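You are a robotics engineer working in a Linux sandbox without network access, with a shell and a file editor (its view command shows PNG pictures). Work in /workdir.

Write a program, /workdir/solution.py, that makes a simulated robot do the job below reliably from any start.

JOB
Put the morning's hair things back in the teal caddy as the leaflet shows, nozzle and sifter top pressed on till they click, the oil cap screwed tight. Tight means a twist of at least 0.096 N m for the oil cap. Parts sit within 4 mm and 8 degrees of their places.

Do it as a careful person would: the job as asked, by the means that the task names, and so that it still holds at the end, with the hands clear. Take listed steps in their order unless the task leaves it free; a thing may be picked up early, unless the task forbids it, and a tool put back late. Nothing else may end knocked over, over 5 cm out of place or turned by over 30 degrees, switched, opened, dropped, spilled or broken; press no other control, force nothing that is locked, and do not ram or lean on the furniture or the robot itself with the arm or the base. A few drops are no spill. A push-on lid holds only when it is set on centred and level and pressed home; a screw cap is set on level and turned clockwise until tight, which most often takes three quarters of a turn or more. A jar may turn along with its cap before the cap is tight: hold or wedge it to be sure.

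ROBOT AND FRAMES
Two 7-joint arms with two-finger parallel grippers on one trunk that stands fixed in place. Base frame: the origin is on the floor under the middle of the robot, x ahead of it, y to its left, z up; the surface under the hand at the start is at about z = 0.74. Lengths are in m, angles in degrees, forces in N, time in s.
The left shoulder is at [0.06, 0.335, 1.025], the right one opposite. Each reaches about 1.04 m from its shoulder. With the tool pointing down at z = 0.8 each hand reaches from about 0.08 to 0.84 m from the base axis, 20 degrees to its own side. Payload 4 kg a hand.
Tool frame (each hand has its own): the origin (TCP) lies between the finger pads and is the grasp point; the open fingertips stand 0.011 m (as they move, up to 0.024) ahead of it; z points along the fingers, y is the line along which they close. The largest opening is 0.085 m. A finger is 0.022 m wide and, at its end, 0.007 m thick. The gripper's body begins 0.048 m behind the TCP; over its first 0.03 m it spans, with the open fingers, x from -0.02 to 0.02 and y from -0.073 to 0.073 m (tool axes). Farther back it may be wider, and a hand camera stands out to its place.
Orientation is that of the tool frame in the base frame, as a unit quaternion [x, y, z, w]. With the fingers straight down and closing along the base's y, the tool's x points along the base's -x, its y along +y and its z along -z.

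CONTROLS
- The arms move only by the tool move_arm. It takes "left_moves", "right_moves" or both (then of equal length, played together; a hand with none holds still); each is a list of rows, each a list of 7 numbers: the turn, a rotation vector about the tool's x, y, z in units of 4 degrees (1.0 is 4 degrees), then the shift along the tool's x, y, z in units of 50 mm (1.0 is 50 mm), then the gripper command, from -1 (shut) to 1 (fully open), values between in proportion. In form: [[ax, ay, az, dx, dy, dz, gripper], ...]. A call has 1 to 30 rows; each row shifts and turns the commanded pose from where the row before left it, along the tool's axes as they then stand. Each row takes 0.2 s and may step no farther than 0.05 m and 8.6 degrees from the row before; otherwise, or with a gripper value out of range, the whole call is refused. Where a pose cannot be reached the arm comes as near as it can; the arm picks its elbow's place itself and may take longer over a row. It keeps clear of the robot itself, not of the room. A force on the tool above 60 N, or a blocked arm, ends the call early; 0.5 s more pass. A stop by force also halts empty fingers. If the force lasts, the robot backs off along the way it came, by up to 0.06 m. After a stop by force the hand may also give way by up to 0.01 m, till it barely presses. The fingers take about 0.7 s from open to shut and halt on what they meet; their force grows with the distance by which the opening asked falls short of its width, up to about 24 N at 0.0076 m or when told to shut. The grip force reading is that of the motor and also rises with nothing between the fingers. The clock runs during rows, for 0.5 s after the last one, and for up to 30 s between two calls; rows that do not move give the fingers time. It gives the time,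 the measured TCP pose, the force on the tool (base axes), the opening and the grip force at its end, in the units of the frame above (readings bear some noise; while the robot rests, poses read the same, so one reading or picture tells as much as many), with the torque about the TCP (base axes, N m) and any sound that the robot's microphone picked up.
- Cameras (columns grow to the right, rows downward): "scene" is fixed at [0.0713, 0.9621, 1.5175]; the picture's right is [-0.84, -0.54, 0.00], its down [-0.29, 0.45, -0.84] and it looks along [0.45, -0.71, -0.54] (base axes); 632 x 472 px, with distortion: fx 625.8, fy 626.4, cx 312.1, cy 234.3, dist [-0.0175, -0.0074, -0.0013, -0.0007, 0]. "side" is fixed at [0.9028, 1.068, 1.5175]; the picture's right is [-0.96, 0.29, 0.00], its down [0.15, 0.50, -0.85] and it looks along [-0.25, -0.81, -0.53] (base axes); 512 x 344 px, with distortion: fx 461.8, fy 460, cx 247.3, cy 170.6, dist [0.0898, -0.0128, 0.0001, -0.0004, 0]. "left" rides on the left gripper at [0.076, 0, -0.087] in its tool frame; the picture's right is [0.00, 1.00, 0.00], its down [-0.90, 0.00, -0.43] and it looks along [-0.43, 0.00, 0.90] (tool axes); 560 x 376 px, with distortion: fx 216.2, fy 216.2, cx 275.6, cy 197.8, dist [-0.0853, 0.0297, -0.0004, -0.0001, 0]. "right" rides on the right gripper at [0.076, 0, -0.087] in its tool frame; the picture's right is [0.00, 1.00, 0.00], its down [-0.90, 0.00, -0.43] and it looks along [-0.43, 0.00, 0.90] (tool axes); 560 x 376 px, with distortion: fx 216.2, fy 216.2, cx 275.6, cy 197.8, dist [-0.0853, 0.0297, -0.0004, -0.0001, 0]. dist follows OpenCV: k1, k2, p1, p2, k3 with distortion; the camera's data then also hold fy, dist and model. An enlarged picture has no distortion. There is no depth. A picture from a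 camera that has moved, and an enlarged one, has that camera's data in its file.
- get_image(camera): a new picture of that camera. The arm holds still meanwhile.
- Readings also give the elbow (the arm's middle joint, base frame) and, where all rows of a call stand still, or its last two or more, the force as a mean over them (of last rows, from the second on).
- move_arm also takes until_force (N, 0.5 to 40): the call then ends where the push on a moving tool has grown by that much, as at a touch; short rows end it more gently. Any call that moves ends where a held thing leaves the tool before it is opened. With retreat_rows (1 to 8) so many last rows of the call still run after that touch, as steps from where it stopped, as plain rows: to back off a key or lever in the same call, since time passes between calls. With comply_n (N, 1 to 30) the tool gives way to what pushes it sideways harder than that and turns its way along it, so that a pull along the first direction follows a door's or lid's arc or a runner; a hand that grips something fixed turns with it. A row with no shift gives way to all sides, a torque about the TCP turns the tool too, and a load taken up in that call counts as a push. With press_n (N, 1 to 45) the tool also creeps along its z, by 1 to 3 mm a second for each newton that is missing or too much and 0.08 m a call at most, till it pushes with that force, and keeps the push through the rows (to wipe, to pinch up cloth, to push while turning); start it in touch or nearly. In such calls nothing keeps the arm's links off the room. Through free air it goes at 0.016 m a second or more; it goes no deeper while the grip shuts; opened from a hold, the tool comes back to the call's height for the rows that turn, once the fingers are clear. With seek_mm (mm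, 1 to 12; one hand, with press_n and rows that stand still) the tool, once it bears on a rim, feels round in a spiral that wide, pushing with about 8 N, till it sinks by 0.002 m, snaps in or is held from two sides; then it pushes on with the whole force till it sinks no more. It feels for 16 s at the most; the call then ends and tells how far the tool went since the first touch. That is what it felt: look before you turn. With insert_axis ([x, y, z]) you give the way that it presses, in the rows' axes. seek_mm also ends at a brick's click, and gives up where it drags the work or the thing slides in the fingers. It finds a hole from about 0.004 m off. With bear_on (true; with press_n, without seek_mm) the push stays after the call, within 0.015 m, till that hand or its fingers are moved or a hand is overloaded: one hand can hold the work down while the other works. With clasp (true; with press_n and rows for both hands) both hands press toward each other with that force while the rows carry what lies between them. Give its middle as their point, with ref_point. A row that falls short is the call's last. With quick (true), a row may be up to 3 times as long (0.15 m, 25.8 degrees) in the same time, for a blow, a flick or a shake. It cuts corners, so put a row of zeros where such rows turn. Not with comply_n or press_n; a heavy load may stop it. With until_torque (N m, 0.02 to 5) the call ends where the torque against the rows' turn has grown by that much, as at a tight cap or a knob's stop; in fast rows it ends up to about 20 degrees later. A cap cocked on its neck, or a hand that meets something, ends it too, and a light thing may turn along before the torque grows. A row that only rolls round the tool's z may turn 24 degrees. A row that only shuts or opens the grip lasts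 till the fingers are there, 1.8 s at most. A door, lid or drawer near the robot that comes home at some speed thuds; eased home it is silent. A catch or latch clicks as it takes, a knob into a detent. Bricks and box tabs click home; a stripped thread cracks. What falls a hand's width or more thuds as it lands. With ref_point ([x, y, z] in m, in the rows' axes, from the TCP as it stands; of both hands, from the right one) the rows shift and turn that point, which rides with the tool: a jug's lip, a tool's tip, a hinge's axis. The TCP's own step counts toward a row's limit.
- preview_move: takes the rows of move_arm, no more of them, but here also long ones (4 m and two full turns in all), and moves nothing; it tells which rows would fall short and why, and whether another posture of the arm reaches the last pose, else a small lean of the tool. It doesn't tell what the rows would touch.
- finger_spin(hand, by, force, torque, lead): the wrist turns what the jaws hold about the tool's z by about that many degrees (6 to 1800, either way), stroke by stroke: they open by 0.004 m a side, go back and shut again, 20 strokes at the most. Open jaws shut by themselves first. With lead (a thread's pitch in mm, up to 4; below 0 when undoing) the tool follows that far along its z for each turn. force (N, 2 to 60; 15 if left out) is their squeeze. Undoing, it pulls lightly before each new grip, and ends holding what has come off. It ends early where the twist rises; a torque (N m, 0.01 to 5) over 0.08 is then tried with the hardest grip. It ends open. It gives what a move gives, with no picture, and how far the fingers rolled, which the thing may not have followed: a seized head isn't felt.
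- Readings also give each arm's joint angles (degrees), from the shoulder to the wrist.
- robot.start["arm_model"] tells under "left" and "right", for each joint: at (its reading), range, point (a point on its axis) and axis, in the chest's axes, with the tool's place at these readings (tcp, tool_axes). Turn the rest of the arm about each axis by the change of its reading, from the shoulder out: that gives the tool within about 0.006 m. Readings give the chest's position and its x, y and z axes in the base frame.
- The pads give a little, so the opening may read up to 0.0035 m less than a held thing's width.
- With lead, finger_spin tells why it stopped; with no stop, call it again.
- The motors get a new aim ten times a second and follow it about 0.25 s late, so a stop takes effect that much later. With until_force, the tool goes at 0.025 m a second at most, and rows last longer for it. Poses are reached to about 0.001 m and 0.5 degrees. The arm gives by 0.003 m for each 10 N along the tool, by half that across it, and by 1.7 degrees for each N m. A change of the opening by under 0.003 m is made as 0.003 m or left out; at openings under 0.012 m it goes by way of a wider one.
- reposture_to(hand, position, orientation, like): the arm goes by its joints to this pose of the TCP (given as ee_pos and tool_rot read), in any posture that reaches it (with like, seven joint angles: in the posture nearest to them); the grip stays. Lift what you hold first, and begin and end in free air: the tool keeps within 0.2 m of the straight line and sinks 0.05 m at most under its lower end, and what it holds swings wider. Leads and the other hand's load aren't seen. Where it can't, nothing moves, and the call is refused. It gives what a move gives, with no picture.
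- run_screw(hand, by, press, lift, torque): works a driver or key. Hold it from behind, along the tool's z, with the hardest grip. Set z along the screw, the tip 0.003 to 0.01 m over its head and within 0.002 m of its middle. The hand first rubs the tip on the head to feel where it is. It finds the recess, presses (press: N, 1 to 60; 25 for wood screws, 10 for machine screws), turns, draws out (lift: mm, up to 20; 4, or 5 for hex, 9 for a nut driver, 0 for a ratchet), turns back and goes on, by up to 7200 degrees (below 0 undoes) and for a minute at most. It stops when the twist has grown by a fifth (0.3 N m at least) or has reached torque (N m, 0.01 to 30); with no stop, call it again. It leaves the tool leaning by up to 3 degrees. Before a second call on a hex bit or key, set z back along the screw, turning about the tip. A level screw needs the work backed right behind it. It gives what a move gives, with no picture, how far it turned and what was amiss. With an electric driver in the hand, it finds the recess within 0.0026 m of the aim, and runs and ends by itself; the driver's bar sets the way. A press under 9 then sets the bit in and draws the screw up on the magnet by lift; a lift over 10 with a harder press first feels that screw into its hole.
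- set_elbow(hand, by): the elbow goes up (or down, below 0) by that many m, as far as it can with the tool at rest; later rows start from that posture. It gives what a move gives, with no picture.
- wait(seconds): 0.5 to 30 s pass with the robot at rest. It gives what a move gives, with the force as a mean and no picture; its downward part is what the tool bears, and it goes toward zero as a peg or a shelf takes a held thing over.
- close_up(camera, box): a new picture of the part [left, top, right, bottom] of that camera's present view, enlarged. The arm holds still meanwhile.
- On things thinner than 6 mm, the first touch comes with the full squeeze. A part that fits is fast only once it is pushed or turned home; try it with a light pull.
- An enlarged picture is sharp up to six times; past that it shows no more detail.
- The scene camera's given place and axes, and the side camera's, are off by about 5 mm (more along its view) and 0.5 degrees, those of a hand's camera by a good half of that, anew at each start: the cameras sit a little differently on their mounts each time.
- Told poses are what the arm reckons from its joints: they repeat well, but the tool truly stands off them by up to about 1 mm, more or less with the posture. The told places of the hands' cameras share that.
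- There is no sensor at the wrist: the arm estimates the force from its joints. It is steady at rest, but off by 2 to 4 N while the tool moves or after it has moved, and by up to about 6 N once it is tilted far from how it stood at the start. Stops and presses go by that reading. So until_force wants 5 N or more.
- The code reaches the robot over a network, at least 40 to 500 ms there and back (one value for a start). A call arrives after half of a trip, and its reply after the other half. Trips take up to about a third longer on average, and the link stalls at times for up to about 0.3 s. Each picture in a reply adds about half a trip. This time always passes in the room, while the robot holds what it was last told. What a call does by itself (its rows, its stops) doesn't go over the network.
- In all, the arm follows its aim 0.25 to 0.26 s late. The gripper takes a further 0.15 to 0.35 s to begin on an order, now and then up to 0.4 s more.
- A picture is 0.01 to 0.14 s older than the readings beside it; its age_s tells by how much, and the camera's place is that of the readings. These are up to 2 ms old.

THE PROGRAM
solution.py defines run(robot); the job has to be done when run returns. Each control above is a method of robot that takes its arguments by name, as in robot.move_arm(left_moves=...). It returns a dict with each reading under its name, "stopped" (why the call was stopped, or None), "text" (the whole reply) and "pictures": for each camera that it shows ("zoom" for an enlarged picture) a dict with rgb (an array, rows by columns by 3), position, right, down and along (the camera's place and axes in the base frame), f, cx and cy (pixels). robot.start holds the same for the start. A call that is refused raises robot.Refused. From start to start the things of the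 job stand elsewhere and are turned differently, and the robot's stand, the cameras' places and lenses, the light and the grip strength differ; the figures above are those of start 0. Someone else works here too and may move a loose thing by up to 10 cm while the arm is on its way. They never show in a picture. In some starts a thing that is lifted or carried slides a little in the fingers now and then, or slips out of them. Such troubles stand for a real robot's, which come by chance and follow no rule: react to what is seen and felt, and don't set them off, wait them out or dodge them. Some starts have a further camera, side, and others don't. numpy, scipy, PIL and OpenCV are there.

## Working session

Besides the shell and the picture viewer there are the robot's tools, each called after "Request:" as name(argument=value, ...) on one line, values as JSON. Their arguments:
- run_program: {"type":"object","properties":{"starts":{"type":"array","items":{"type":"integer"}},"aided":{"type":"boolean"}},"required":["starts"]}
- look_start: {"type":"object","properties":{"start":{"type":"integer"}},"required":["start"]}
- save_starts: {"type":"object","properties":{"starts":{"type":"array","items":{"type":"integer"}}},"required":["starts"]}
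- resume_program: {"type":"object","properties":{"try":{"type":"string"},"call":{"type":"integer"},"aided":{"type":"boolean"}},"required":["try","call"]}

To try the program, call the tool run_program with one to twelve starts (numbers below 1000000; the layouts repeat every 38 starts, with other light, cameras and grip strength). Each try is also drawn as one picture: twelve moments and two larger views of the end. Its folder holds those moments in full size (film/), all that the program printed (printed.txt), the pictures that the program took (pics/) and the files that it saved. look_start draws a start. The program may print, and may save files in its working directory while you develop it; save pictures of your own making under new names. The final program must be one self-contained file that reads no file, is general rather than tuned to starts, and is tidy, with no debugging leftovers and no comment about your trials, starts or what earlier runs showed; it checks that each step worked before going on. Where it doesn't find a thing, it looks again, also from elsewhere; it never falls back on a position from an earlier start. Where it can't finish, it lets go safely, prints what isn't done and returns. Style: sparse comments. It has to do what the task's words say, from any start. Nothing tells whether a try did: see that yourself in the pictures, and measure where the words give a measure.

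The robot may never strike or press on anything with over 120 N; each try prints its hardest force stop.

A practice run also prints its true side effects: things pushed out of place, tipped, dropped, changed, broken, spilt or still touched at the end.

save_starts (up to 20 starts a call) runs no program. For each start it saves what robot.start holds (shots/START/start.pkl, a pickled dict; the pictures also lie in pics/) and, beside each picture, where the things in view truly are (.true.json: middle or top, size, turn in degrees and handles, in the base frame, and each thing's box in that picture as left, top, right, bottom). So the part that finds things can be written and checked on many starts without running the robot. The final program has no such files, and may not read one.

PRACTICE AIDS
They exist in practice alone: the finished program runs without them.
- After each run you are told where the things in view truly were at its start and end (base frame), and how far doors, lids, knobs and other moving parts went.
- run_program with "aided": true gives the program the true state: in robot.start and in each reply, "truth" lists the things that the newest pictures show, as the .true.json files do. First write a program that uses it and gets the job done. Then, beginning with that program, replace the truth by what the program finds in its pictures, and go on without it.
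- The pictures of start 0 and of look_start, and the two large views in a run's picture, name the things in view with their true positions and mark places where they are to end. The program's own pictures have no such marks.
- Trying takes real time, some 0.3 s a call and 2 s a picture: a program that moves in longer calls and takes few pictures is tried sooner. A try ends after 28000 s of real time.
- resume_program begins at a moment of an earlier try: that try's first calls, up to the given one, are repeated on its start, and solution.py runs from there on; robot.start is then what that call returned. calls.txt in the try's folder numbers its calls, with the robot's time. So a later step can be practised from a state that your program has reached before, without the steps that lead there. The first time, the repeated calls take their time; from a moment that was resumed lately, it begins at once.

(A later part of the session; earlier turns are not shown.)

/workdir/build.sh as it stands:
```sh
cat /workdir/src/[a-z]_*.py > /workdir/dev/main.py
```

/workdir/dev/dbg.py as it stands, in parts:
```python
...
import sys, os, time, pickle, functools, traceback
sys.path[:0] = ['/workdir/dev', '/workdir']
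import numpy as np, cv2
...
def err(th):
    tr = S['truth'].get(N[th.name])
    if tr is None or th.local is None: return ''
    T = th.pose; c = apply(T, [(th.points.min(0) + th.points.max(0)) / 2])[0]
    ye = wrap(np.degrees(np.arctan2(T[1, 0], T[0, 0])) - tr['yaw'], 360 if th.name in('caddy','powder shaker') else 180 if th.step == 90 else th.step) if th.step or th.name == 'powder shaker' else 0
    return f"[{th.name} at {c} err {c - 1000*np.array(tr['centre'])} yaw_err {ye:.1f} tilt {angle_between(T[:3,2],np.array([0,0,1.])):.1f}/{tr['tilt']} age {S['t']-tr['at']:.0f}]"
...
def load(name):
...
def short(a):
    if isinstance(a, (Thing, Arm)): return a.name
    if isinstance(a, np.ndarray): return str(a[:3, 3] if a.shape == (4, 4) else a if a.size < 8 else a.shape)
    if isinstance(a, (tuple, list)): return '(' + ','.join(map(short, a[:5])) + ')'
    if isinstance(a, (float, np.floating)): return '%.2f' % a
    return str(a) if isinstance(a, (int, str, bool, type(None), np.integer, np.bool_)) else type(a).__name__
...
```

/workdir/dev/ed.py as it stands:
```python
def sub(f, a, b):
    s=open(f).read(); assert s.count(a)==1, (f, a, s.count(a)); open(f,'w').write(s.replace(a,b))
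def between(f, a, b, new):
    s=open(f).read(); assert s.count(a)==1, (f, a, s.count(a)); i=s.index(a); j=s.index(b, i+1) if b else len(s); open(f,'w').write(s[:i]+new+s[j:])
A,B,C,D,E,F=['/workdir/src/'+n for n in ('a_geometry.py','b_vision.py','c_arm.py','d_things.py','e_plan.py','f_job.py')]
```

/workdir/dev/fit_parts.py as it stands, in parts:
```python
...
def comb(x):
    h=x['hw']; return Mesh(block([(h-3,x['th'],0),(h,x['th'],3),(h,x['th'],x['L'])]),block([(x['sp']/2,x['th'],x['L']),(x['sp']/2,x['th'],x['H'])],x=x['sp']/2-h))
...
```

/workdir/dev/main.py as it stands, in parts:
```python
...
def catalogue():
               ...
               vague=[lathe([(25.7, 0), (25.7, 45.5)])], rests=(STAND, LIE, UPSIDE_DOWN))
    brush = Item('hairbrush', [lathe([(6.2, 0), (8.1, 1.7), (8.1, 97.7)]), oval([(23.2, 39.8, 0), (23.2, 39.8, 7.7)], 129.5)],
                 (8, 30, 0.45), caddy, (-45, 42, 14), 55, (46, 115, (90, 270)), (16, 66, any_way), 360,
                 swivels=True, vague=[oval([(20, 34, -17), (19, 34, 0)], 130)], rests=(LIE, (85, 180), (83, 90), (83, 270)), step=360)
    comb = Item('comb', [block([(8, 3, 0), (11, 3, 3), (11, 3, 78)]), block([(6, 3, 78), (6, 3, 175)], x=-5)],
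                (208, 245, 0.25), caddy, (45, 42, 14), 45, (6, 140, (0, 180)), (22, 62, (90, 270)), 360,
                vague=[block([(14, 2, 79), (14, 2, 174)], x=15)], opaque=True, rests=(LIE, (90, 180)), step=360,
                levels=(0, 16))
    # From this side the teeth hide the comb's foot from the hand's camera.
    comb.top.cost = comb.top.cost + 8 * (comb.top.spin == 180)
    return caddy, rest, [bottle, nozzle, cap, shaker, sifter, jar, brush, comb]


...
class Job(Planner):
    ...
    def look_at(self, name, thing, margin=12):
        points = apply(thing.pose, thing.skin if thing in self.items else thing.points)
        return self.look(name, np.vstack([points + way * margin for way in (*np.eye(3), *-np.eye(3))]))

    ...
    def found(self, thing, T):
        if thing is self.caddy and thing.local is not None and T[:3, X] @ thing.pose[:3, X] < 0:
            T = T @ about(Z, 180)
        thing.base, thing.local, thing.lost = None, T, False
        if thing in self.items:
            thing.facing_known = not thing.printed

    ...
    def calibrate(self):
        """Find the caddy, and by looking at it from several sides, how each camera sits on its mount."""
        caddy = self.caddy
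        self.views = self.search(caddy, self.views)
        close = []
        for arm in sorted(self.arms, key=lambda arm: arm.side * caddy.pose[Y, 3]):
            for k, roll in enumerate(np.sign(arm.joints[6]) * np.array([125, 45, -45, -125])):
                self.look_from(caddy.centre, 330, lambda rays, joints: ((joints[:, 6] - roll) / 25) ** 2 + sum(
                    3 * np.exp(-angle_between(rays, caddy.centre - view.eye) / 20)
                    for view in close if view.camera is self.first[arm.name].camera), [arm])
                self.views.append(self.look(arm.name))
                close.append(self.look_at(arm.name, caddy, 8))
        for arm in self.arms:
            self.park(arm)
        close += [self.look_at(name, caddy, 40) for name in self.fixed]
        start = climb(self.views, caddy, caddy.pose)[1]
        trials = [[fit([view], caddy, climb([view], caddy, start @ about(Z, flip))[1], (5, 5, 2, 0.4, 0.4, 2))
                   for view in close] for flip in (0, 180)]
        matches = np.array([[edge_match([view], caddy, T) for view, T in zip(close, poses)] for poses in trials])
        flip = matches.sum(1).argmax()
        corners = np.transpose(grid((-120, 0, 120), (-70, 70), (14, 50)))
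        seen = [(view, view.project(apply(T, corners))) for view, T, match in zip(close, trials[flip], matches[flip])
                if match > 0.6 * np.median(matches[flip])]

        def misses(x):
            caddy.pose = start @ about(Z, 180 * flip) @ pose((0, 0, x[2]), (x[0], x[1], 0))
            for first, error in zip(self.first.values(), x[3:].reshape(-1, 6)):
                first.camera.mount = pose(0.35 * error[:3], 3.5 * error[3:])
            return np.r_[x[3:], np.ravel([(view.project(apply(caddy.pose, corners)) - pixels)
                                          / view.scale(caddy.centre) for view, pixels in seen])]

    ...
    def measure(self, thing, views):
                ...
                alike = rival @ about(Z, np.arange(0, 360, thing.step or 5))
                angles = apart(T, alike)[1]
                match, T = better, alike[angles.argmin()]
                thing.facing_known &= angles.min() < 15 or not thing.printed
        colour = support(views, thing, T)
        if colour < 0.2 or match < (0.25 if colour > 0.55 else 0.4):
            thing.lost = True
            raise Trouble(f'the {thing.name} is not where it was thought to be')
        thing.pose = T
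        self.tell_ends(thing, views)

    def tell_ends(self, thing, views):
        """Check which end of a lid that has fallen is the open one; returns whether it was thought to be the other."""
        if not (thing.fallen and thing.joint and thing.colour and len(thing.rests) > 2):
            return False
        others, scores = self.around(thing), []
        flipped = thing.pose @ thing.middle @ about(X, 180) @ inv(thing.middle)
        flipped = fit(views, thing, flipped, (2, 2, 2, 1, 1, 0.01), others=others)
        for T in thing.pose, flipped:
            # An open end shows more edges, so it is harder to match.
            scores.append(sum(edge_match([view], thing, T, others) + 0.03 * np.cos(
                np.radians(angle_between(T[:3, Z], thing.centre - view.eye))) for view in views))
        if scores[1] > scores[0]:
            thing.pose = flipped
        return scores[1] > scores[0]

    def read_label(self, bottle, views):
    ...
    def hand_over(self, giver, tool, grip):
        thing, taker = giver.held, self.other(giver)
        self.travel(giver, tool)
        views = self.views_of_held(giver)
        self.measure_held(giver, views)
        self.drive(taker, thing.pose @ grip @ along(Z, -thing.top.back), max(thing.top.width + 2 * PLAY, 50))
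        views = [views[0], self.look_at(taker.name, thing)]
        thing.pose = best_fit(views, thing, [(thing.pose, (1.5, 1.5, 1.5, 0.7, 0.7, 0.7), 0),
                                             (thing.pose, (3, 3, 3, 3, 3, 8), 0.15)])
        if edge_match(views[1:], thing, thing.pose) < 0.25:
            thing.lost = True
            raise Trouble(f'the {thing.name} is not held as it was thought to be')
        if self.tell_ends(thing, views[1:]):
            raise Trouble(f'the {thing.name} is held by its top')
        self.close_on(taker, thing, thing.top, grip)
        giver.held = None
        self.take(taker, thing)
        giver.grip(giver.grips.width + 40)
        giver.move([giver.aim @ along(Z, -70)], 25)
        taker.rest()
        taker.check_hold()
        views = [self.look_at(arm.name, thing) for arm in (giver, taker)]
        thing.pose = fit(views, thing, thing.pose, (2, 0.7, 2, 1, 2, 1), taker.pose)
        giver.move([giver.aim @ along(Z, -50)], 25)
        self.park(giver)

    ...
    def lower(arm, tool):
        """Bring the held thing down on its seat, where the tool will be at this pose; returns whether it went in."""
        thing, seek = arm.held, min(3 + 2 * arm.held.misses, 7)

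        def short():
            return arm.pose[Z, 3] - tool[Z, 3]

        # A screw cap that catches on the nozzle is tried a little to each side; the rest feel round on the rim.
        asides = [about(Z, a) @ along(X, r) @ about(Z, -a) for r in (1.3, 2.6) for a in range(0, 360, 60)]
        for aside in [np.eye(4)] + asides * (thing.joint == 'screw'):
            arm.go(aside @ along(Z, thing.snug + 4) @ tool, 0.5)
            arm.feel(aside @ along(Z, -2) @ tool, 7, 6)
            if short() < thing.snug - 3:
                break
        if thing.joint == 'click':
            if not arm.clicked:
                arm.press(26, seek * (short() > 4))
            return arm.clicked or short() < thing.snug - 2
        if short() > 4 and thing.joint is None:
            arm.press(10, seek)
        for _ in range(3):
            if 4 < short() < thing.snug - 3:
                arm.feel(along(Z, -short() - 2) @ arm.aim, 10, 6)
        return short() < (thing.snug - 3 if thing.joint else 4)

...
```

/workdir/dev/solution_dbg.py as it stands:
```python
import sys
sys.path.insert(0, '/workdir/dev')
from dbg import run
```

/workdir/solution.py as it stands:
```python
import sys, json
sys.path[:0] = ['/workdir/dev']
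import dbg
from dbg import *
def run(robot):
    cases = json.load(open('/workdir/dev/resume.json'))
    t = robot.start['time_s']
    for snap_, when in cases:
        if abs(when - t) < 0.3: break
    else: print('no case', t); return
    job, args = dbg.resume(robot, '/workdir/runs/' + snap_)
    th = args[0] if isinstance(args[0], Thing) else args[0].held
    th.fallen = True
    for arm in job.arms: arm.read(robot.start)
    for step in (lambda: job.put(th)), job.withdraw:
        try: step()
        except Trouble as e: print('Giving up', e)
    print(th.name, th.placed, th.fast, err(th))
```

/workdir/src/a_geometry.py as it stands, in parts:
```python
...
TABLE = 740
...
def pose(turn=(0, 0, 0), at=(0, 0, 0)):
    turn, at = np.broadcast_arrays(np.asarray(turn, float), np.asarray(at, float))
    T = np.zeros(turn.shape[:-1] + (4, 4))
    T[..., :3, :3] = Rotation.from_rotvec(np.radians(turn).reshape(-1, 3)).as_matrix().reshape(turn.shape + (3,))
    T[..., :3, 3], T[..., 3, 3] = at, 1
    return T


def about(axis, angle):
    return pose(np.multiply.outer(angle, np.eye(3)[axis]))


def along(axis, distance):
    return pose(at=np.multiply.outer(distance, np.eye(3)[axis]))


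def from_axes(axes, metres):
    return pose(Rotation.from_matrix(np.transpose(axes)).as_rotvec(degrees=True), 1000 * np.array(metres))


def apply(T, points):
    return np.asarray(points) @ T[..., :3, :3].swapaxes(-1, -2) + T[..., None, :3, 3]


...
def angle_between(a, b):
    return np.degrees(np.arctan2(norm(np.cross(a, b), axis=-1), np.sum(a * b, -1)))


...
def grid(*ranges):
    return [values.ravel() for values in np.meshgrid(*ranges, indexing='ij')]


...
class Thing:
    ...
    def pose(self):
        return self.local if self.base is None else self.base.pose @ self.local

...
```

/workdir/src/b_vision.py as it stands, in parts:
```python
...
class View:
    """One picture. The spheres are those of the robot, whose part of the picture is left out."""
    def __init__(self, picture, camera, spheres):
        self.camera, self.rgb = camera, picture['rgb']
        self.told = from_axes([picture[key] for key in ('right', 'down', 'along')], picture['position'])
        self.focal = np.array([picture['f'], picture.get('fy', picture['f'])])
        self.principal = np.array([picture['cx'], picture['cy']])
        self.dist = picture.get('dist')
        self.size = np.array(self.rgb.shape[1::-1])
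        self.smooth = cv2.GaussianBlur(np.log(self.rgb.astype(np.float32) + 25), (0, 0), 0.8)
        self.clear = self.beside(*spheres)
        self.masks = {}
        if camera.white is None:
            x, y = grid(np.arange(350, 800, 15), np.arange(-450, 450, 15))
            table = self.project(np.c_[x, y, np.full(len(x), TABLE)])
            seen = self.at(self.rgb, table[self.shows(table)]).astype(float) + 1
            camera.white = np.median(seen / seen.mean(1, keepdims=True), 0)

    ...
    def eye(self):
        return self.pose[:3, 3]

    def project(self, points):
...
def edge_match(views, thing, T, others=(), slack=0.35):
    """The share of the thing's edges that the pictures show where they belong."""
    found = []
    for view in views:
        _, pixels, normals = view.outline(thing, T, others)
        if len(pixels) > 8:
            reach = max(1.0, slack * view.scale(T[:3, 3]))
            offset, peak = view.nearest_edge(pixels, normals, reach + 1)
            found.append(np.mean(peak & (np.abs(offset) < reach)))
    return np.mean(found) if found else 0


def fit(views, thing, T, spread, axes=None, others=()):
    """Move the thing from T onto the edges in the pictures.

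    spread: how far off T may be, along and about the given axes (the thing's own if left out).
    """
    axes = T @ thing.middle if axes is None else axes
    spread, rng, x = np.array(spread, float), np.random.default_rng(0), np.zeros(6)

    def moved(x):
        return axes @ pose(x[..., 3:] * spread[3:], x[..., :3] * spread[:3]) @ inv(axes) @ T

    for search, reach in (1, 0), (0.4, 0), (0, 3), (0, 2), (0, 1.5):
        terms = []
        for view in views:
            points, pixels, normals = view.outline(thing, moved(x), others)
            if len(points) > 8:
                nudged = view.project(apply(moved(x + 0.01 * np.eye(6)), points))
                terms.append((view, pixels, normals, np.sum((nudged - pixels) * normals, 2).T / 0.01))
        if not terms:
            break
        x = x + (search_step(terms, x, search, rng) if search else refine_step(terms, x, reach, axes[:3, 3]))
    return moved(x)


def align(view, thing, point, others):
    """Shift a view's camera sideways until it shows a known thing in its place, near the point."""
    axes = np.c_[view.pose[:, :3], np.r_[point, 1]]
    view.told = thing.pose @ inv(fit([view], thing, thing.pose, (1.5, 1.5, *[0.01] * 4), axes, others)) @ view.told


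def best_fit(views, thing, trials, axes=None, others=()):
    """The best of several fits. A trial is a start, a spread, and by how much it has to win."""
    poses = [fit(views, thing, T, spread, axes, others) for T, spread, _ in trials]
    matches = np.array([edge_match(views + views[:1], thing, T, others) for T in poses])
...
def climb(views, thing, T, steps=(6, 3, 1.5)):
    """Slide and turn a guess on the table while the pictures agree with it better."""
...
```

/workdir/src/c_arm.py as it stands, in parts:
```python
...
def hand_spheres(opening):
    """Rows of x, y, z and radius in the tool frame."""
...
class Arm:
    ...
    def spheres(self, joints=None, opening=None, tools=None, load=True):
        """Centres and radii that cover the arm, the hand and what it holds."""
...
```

View /workdir/tmp/a.png

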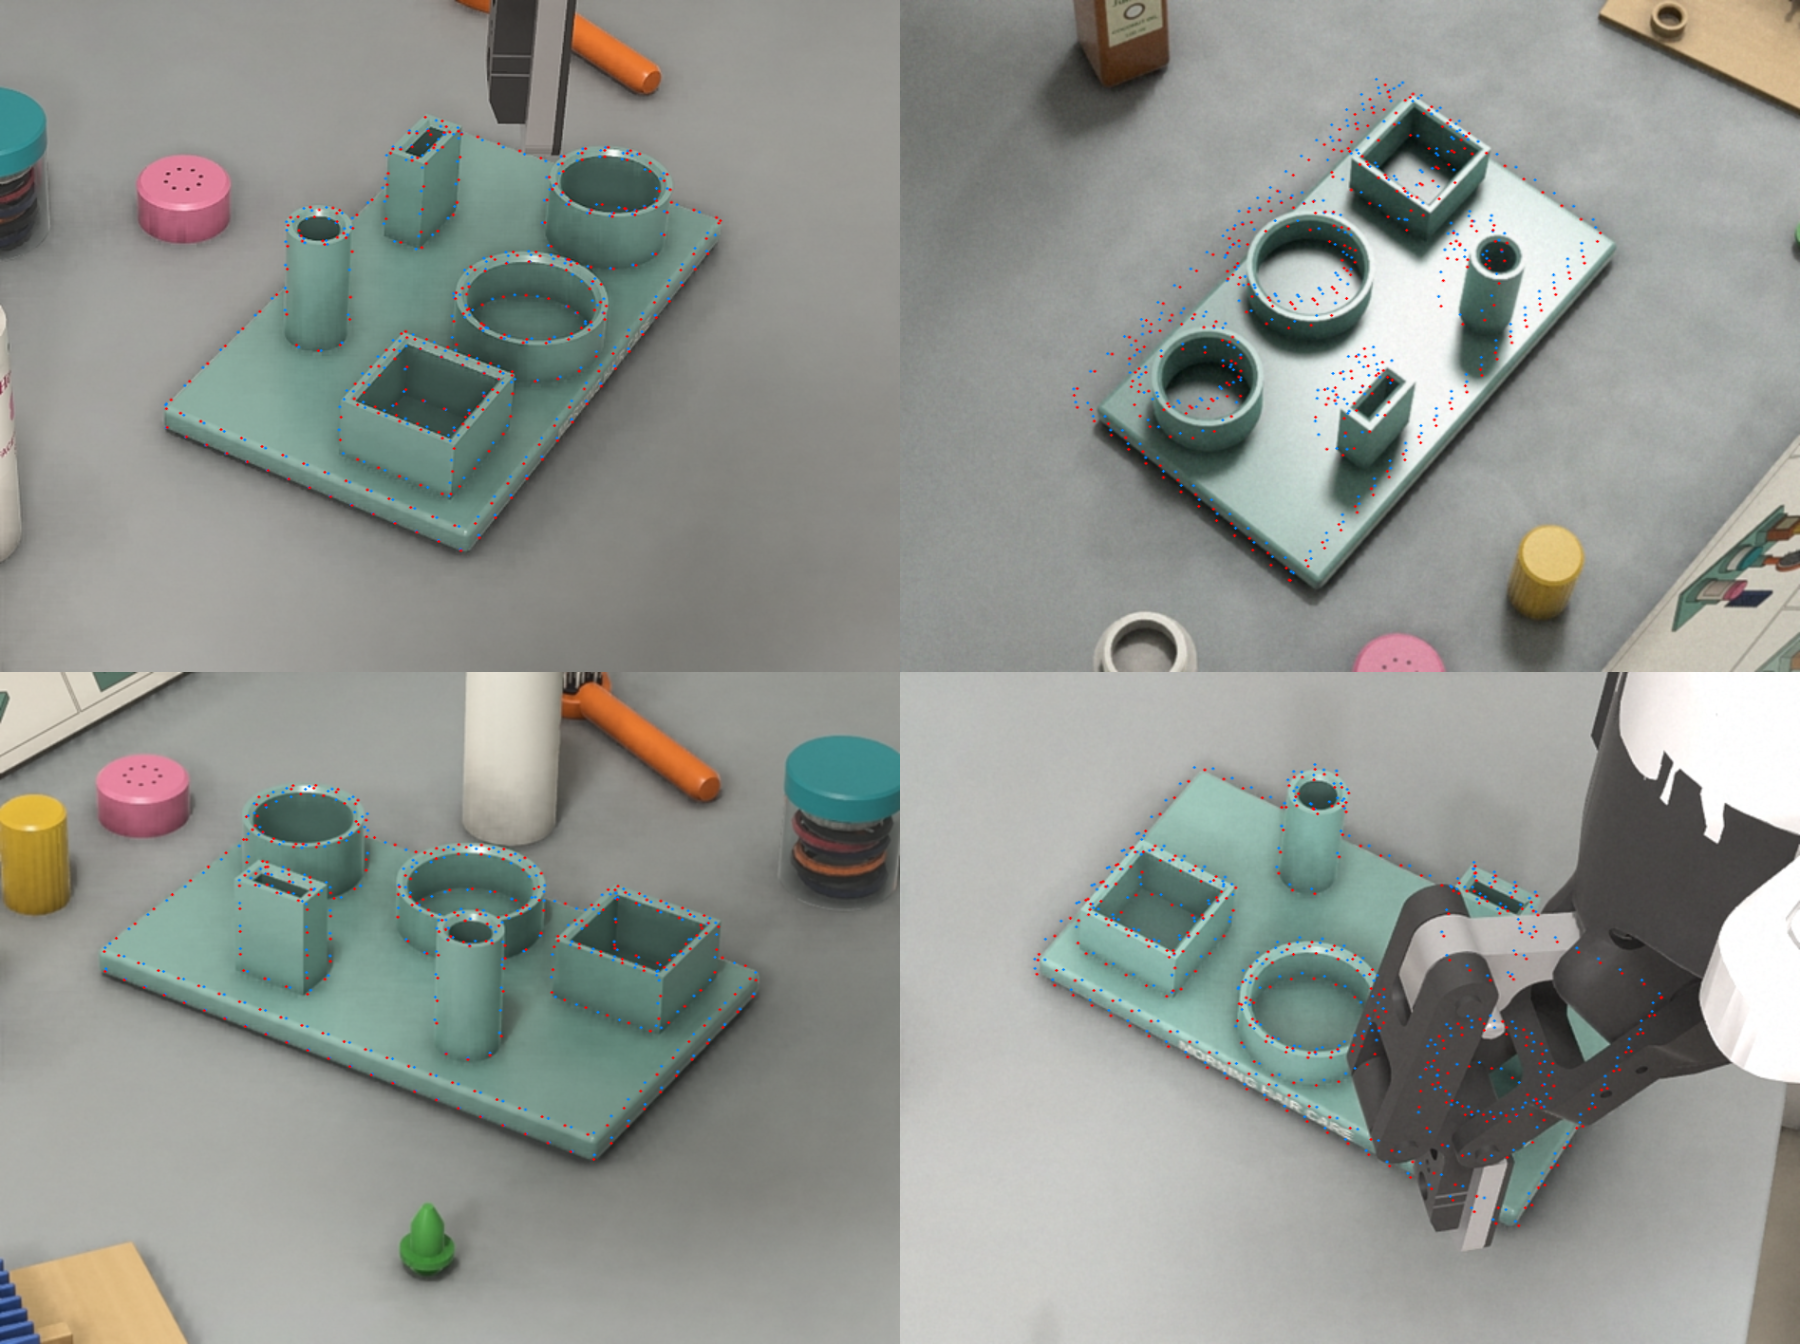

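```bash
cd /workdir && PYTHONPATH=dev:$PYTHONPATH python - <<'EOF'
from ed import *
between(F,"        start = climb(self.views, caddy, caddy.pose)[1]\n","        def misses(x):",'''        self.measure_mounts(close)

    def measure_mounts(self, views):
        """Fit the caddy to each picture, then its pose and the cameras' mounts to all of these fits."""
        caddy, spread = self.caddy, (5, 5, 2, 0.4, 0.4, 2)

        def fitted(view, T):
            trials = [(climb([view], caddy, T)[1], spread, 0), (T, spread, 0), (T, (9, 9, 0.3, 0.1, 0.1, 0.7), 0)]
            T = best_fit([view], caddy, trials)
            T = best_fit([view], caddy, [(T, spread, 0), (T, (2, 2, 4, 0.7, 0.7, 0.7), 0)])
            return edge_match([view], caddy, T), T

        starts = climb(self.views, caddy, caddy.pose)[1] @ about(Z, [0, 180])
        start = max(starts, key=lambda T: sum(fitted(view, T)[0] for view in views[:8:2]))
        matches, poses = zip(*(fitted(view, start) for view in views))
        corners = np.transpose(grid((-120, 0, 120), (-70, 70), (14, 50)))
        seen = [(view, view.project(apply(T, corners))) for view, T, match in zip(views, poses, matches)
                if match > 0.65 * np.median(matches)]

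''')
sub(F,"start @ about(Z, 180 * flip) @ pose","start @ pose")
sub(F,'''"""Find the caddy, and by looking at it from several sides, how each camera sits on its mount."""''','''"""Find the caddy and look at it from several sides, to learn how each camera sits on its mount."""''')
# few visible edge points mislead
sub(B,'''            if len(points) > 8:
                nudged''','''            if len(points) > 25:
                nudged''')
sub(B,'''    found = []
    for view in views:
        _, pixels''','''    found, weight = 0, 1e-6
    for view in views:
        _, pixels''')
sub(B,'''            found.append(np.mean(peak & (np.abs(offset) < reach)))
    return np.mean(found) if found else 0''','''            found += min(len(pixels), 60) * np.mean(peak & (np.abs(offset) < reach))
            weight += min(len(pixels), 60)
    return found / weight''')
sub(B,"(1.5, 1.5, *[0.01] * 4)","(2, 2, *[0.01] * 4)")
sub(D,'''    # From this side the teeth hide the comb's foot from the hand's camera.
    comb.top.cost = comb.top.cost + 8 * (comb.top.spin == 180)''','''    # At these grips the comb hides its own foot from the hand's camera.
    comb.top.cost = comb.top.cost + 8 * (comb.top.pitch > np.where(comb.top.spin, -8, 16))''')
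sub(F,'''        if short() > 4 and thing.joint is None:''','''        if short() > 8 and thing.joint is None:''')
sub(F,'''(thing.snug - 3 if thing.joint else 4)''','''(thing.snug - 3 if thing.joint else 8)''')
sub(F,'''        thing.pose = T
        self.tell_ends(thing, views)''','''        thing.pose = along(Z, max(0, TABLE - apply(T, thing.points)[:, Z].min())) @ T
        self.tell_ends(thing, views)''')
sub(F,'''        views = [views[0], self.look_at(taker.name, thing)]''','''        views = [self.look_at(taker.name, thing), views[0]]''')
sub(F,"edge_match(views[1:], thing, thing.pose) < 0.25","edge_match(views[:1], thing, thing.pose) < 0.25")
sub(F,"self.tell_ends(thing, views[1:])","self.tell_ends(thing, views[:1])")
sub(F,'''            scores.append(sum(edge_match([view], thing, T, others) + 0.03 * np.cos(
                np.radians(angle_between(T[:3, Z], thing.centre - view.eye))) for view in views))
        if scores[1] > scores[0]:
            thing.pose = flipped
        return scores[1] > scores[0]
''','''            facing = np.cos(np.radians(angle_between(T[:3, Z], thing.centre - views[-1].eye)))
            scores.append(edge_match(views, thing, T, others) + 0.03 * facing)
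        wrong = scores[1] > max(scores[0], 0.6)
        if wrong:
            thing.pose = flipped
        return wrong
''')
EOF
sh build.sh; cat > dev/t_cal.py <<'EOF'
import sys; sys.path[:0]=['/workdir/dev']
from dbg import *
import glob, json
def pics(run):
    out=[]
    for j in sorted(glob.glob(run+'/pics/*_zoom.json'))[:16]:
        d=json.load(open(j)); d['rgb']=cv2.imread(j[:-4]+'png')[...,::-1].copy(); out.append(d)
    return out
for run in sys.argv[1:]:
    job,_=load(run+'/snap/001_survey.pkl'); caddy=job.caddy; P=pics(run); old=err(caddy)
    k=next(i for i,p in enumerate(P) if norm(1000*np.array(p['position'])-job.first['scene'].told[:3,3])<5)
    before={n:v.camera.mount for n,v in job.first.items()}
    hands=['right','left'] if caddy.pose[1,3]>0 else ['left','right']
    for v in job.first.values(): v.camera.mount=np.eye(4)
    views=[]
    for p,name in zip(P[k-8:],hands[:1]*4+hands[1:]*4+job.fixed):
        sp=job.spheres()
        if name in hands:
            arm=job.arms[name=='right']; tool=from_axes([p[k] for k in('right','down','along')],p['position'])@inv(arm.lens); h=hand_spheres(85); sp=apply(tool,h[:,:3]),h[:,3]
        views.append(View(p,job.first[name].camera,sp))
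    t=time.process_time(); job.measure_mounts(views)
    print(run[5:],old[old.index('err'):old.index('tilt')],err(caddy)[old.index('err'):old.index('tilt')],[round(float(edge_match([v],caddy,caddy.pose,slack=1)),2) for v in views],'%.0fs'%(time.process_time()-t))
EOF
python dev/t_cal.py runs/020_start19 runs/022_start48 runs/023_start{64,73,75,67,70} runs/022_start{46,50}
```

```text
020_start19 err [0.1 0.6 1.5] yaw_err 0.5  err [0.3 0.4 1.5] yaw_err 0.5  [0.76, 0.78, 0.73, 0.83, 0.89, 0.85, 0.89, 0.84, 0.96, 0.84] 14s
022_start48 err [0.7 1.9 1.5] yaw_err 0.7  err [0.8 1.6 1.5] yaw_err 0.7  [0.61, 0.74, 0.86, 0.77, 0.59, 0.8, 0.84, 0.54, 0.9, 0.92] 13s
023_start64 err [-0.7 -0.3  1.5] yaw_err 0.1  err [-0.7 -0.3  1.5] yaw_err 0.1  [0.64, 0.86, 0.87, 0.52, 0.5, 0.82, 0.87, 0.64, 0.89, 0.9] 12s
023_start73 err [-0.1  0.3  1.5] yaw_err 0.4  err [-0.1  0.3  1.5] yaw_err 0.4  [0.84, 0.88, 0.72, 0.69, 0.65, 0.77, 0.69, 0.58, 0.86, 0.82] 12s
023_start75 err [0.1 0.5 1.5] yaw_err -0.4  err [0.  0.7 1.5] yaw_err -0.3  [0.75, 0.89, 0.69, 0.71, 0.59, 0.82, 0.52, 0.51, 0.83, 0.91] 15s
023_start67 err [ 0.7 -0.3  1.5] yaw_err -0.0  err [ 0.8 -0.3  1.5] yaw_err -0.1  [0.77, 0.84, 0.88, 0.86, 0.74, 0.85, 0.72, 0.85, 0.91, 0.85] 16s
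023_start70 err [-0.1 -0.1  1.5] yaw_err 0.1  err [-0.1 -0.1  1.5] yaw_err 0.1  [0.69, 0.78, 0.81, 0.75, 0.87, 0.85, 0.89, 0.84, 0.9, 0.88] 13s
022_start46 err [-0.8 -1.3  1.5] yaw_err 0.1  err [-0.9 -1.3  1.5] yaw_err 0.1  [0.85, 0.84, 0.74, 0.79, 0.66, 0.77, 0.79, 0.7, 0.91, 0.91] 14s
022_start50 err [0.1 1.4 1.5] yaw_err -0.1  err [0.1 1.4 1.5] yaw_err -0.1  [0.82, 0.9, 0.92, 0.95, 0.86, 0.81, 0.85, 0.8, 0.93, 0.9] 19s
```

```bash
cd /workdir && cp dev/solution_dbg.py solution.py && cat > dev/hooks.json <<'EOF'
{"seed": 1, "no_side": 0.5, "drops": {"oil bottle": [0.25, 3, 16], "nozzle": [0.25, 3, 18], "oil cap": [0.25, 3, 18], "powder shaker": [0.25, 3, 18], "sifter top": [0.25, 3, 18], "hair band jar": [0.25, 3, 18], "hairbrush": [0.25, 3, 50], "comb": [0.25, 3, 50]}}
EOF
cp dev/main.py dev/v2_candidate.py
```

```text
(no output)
```

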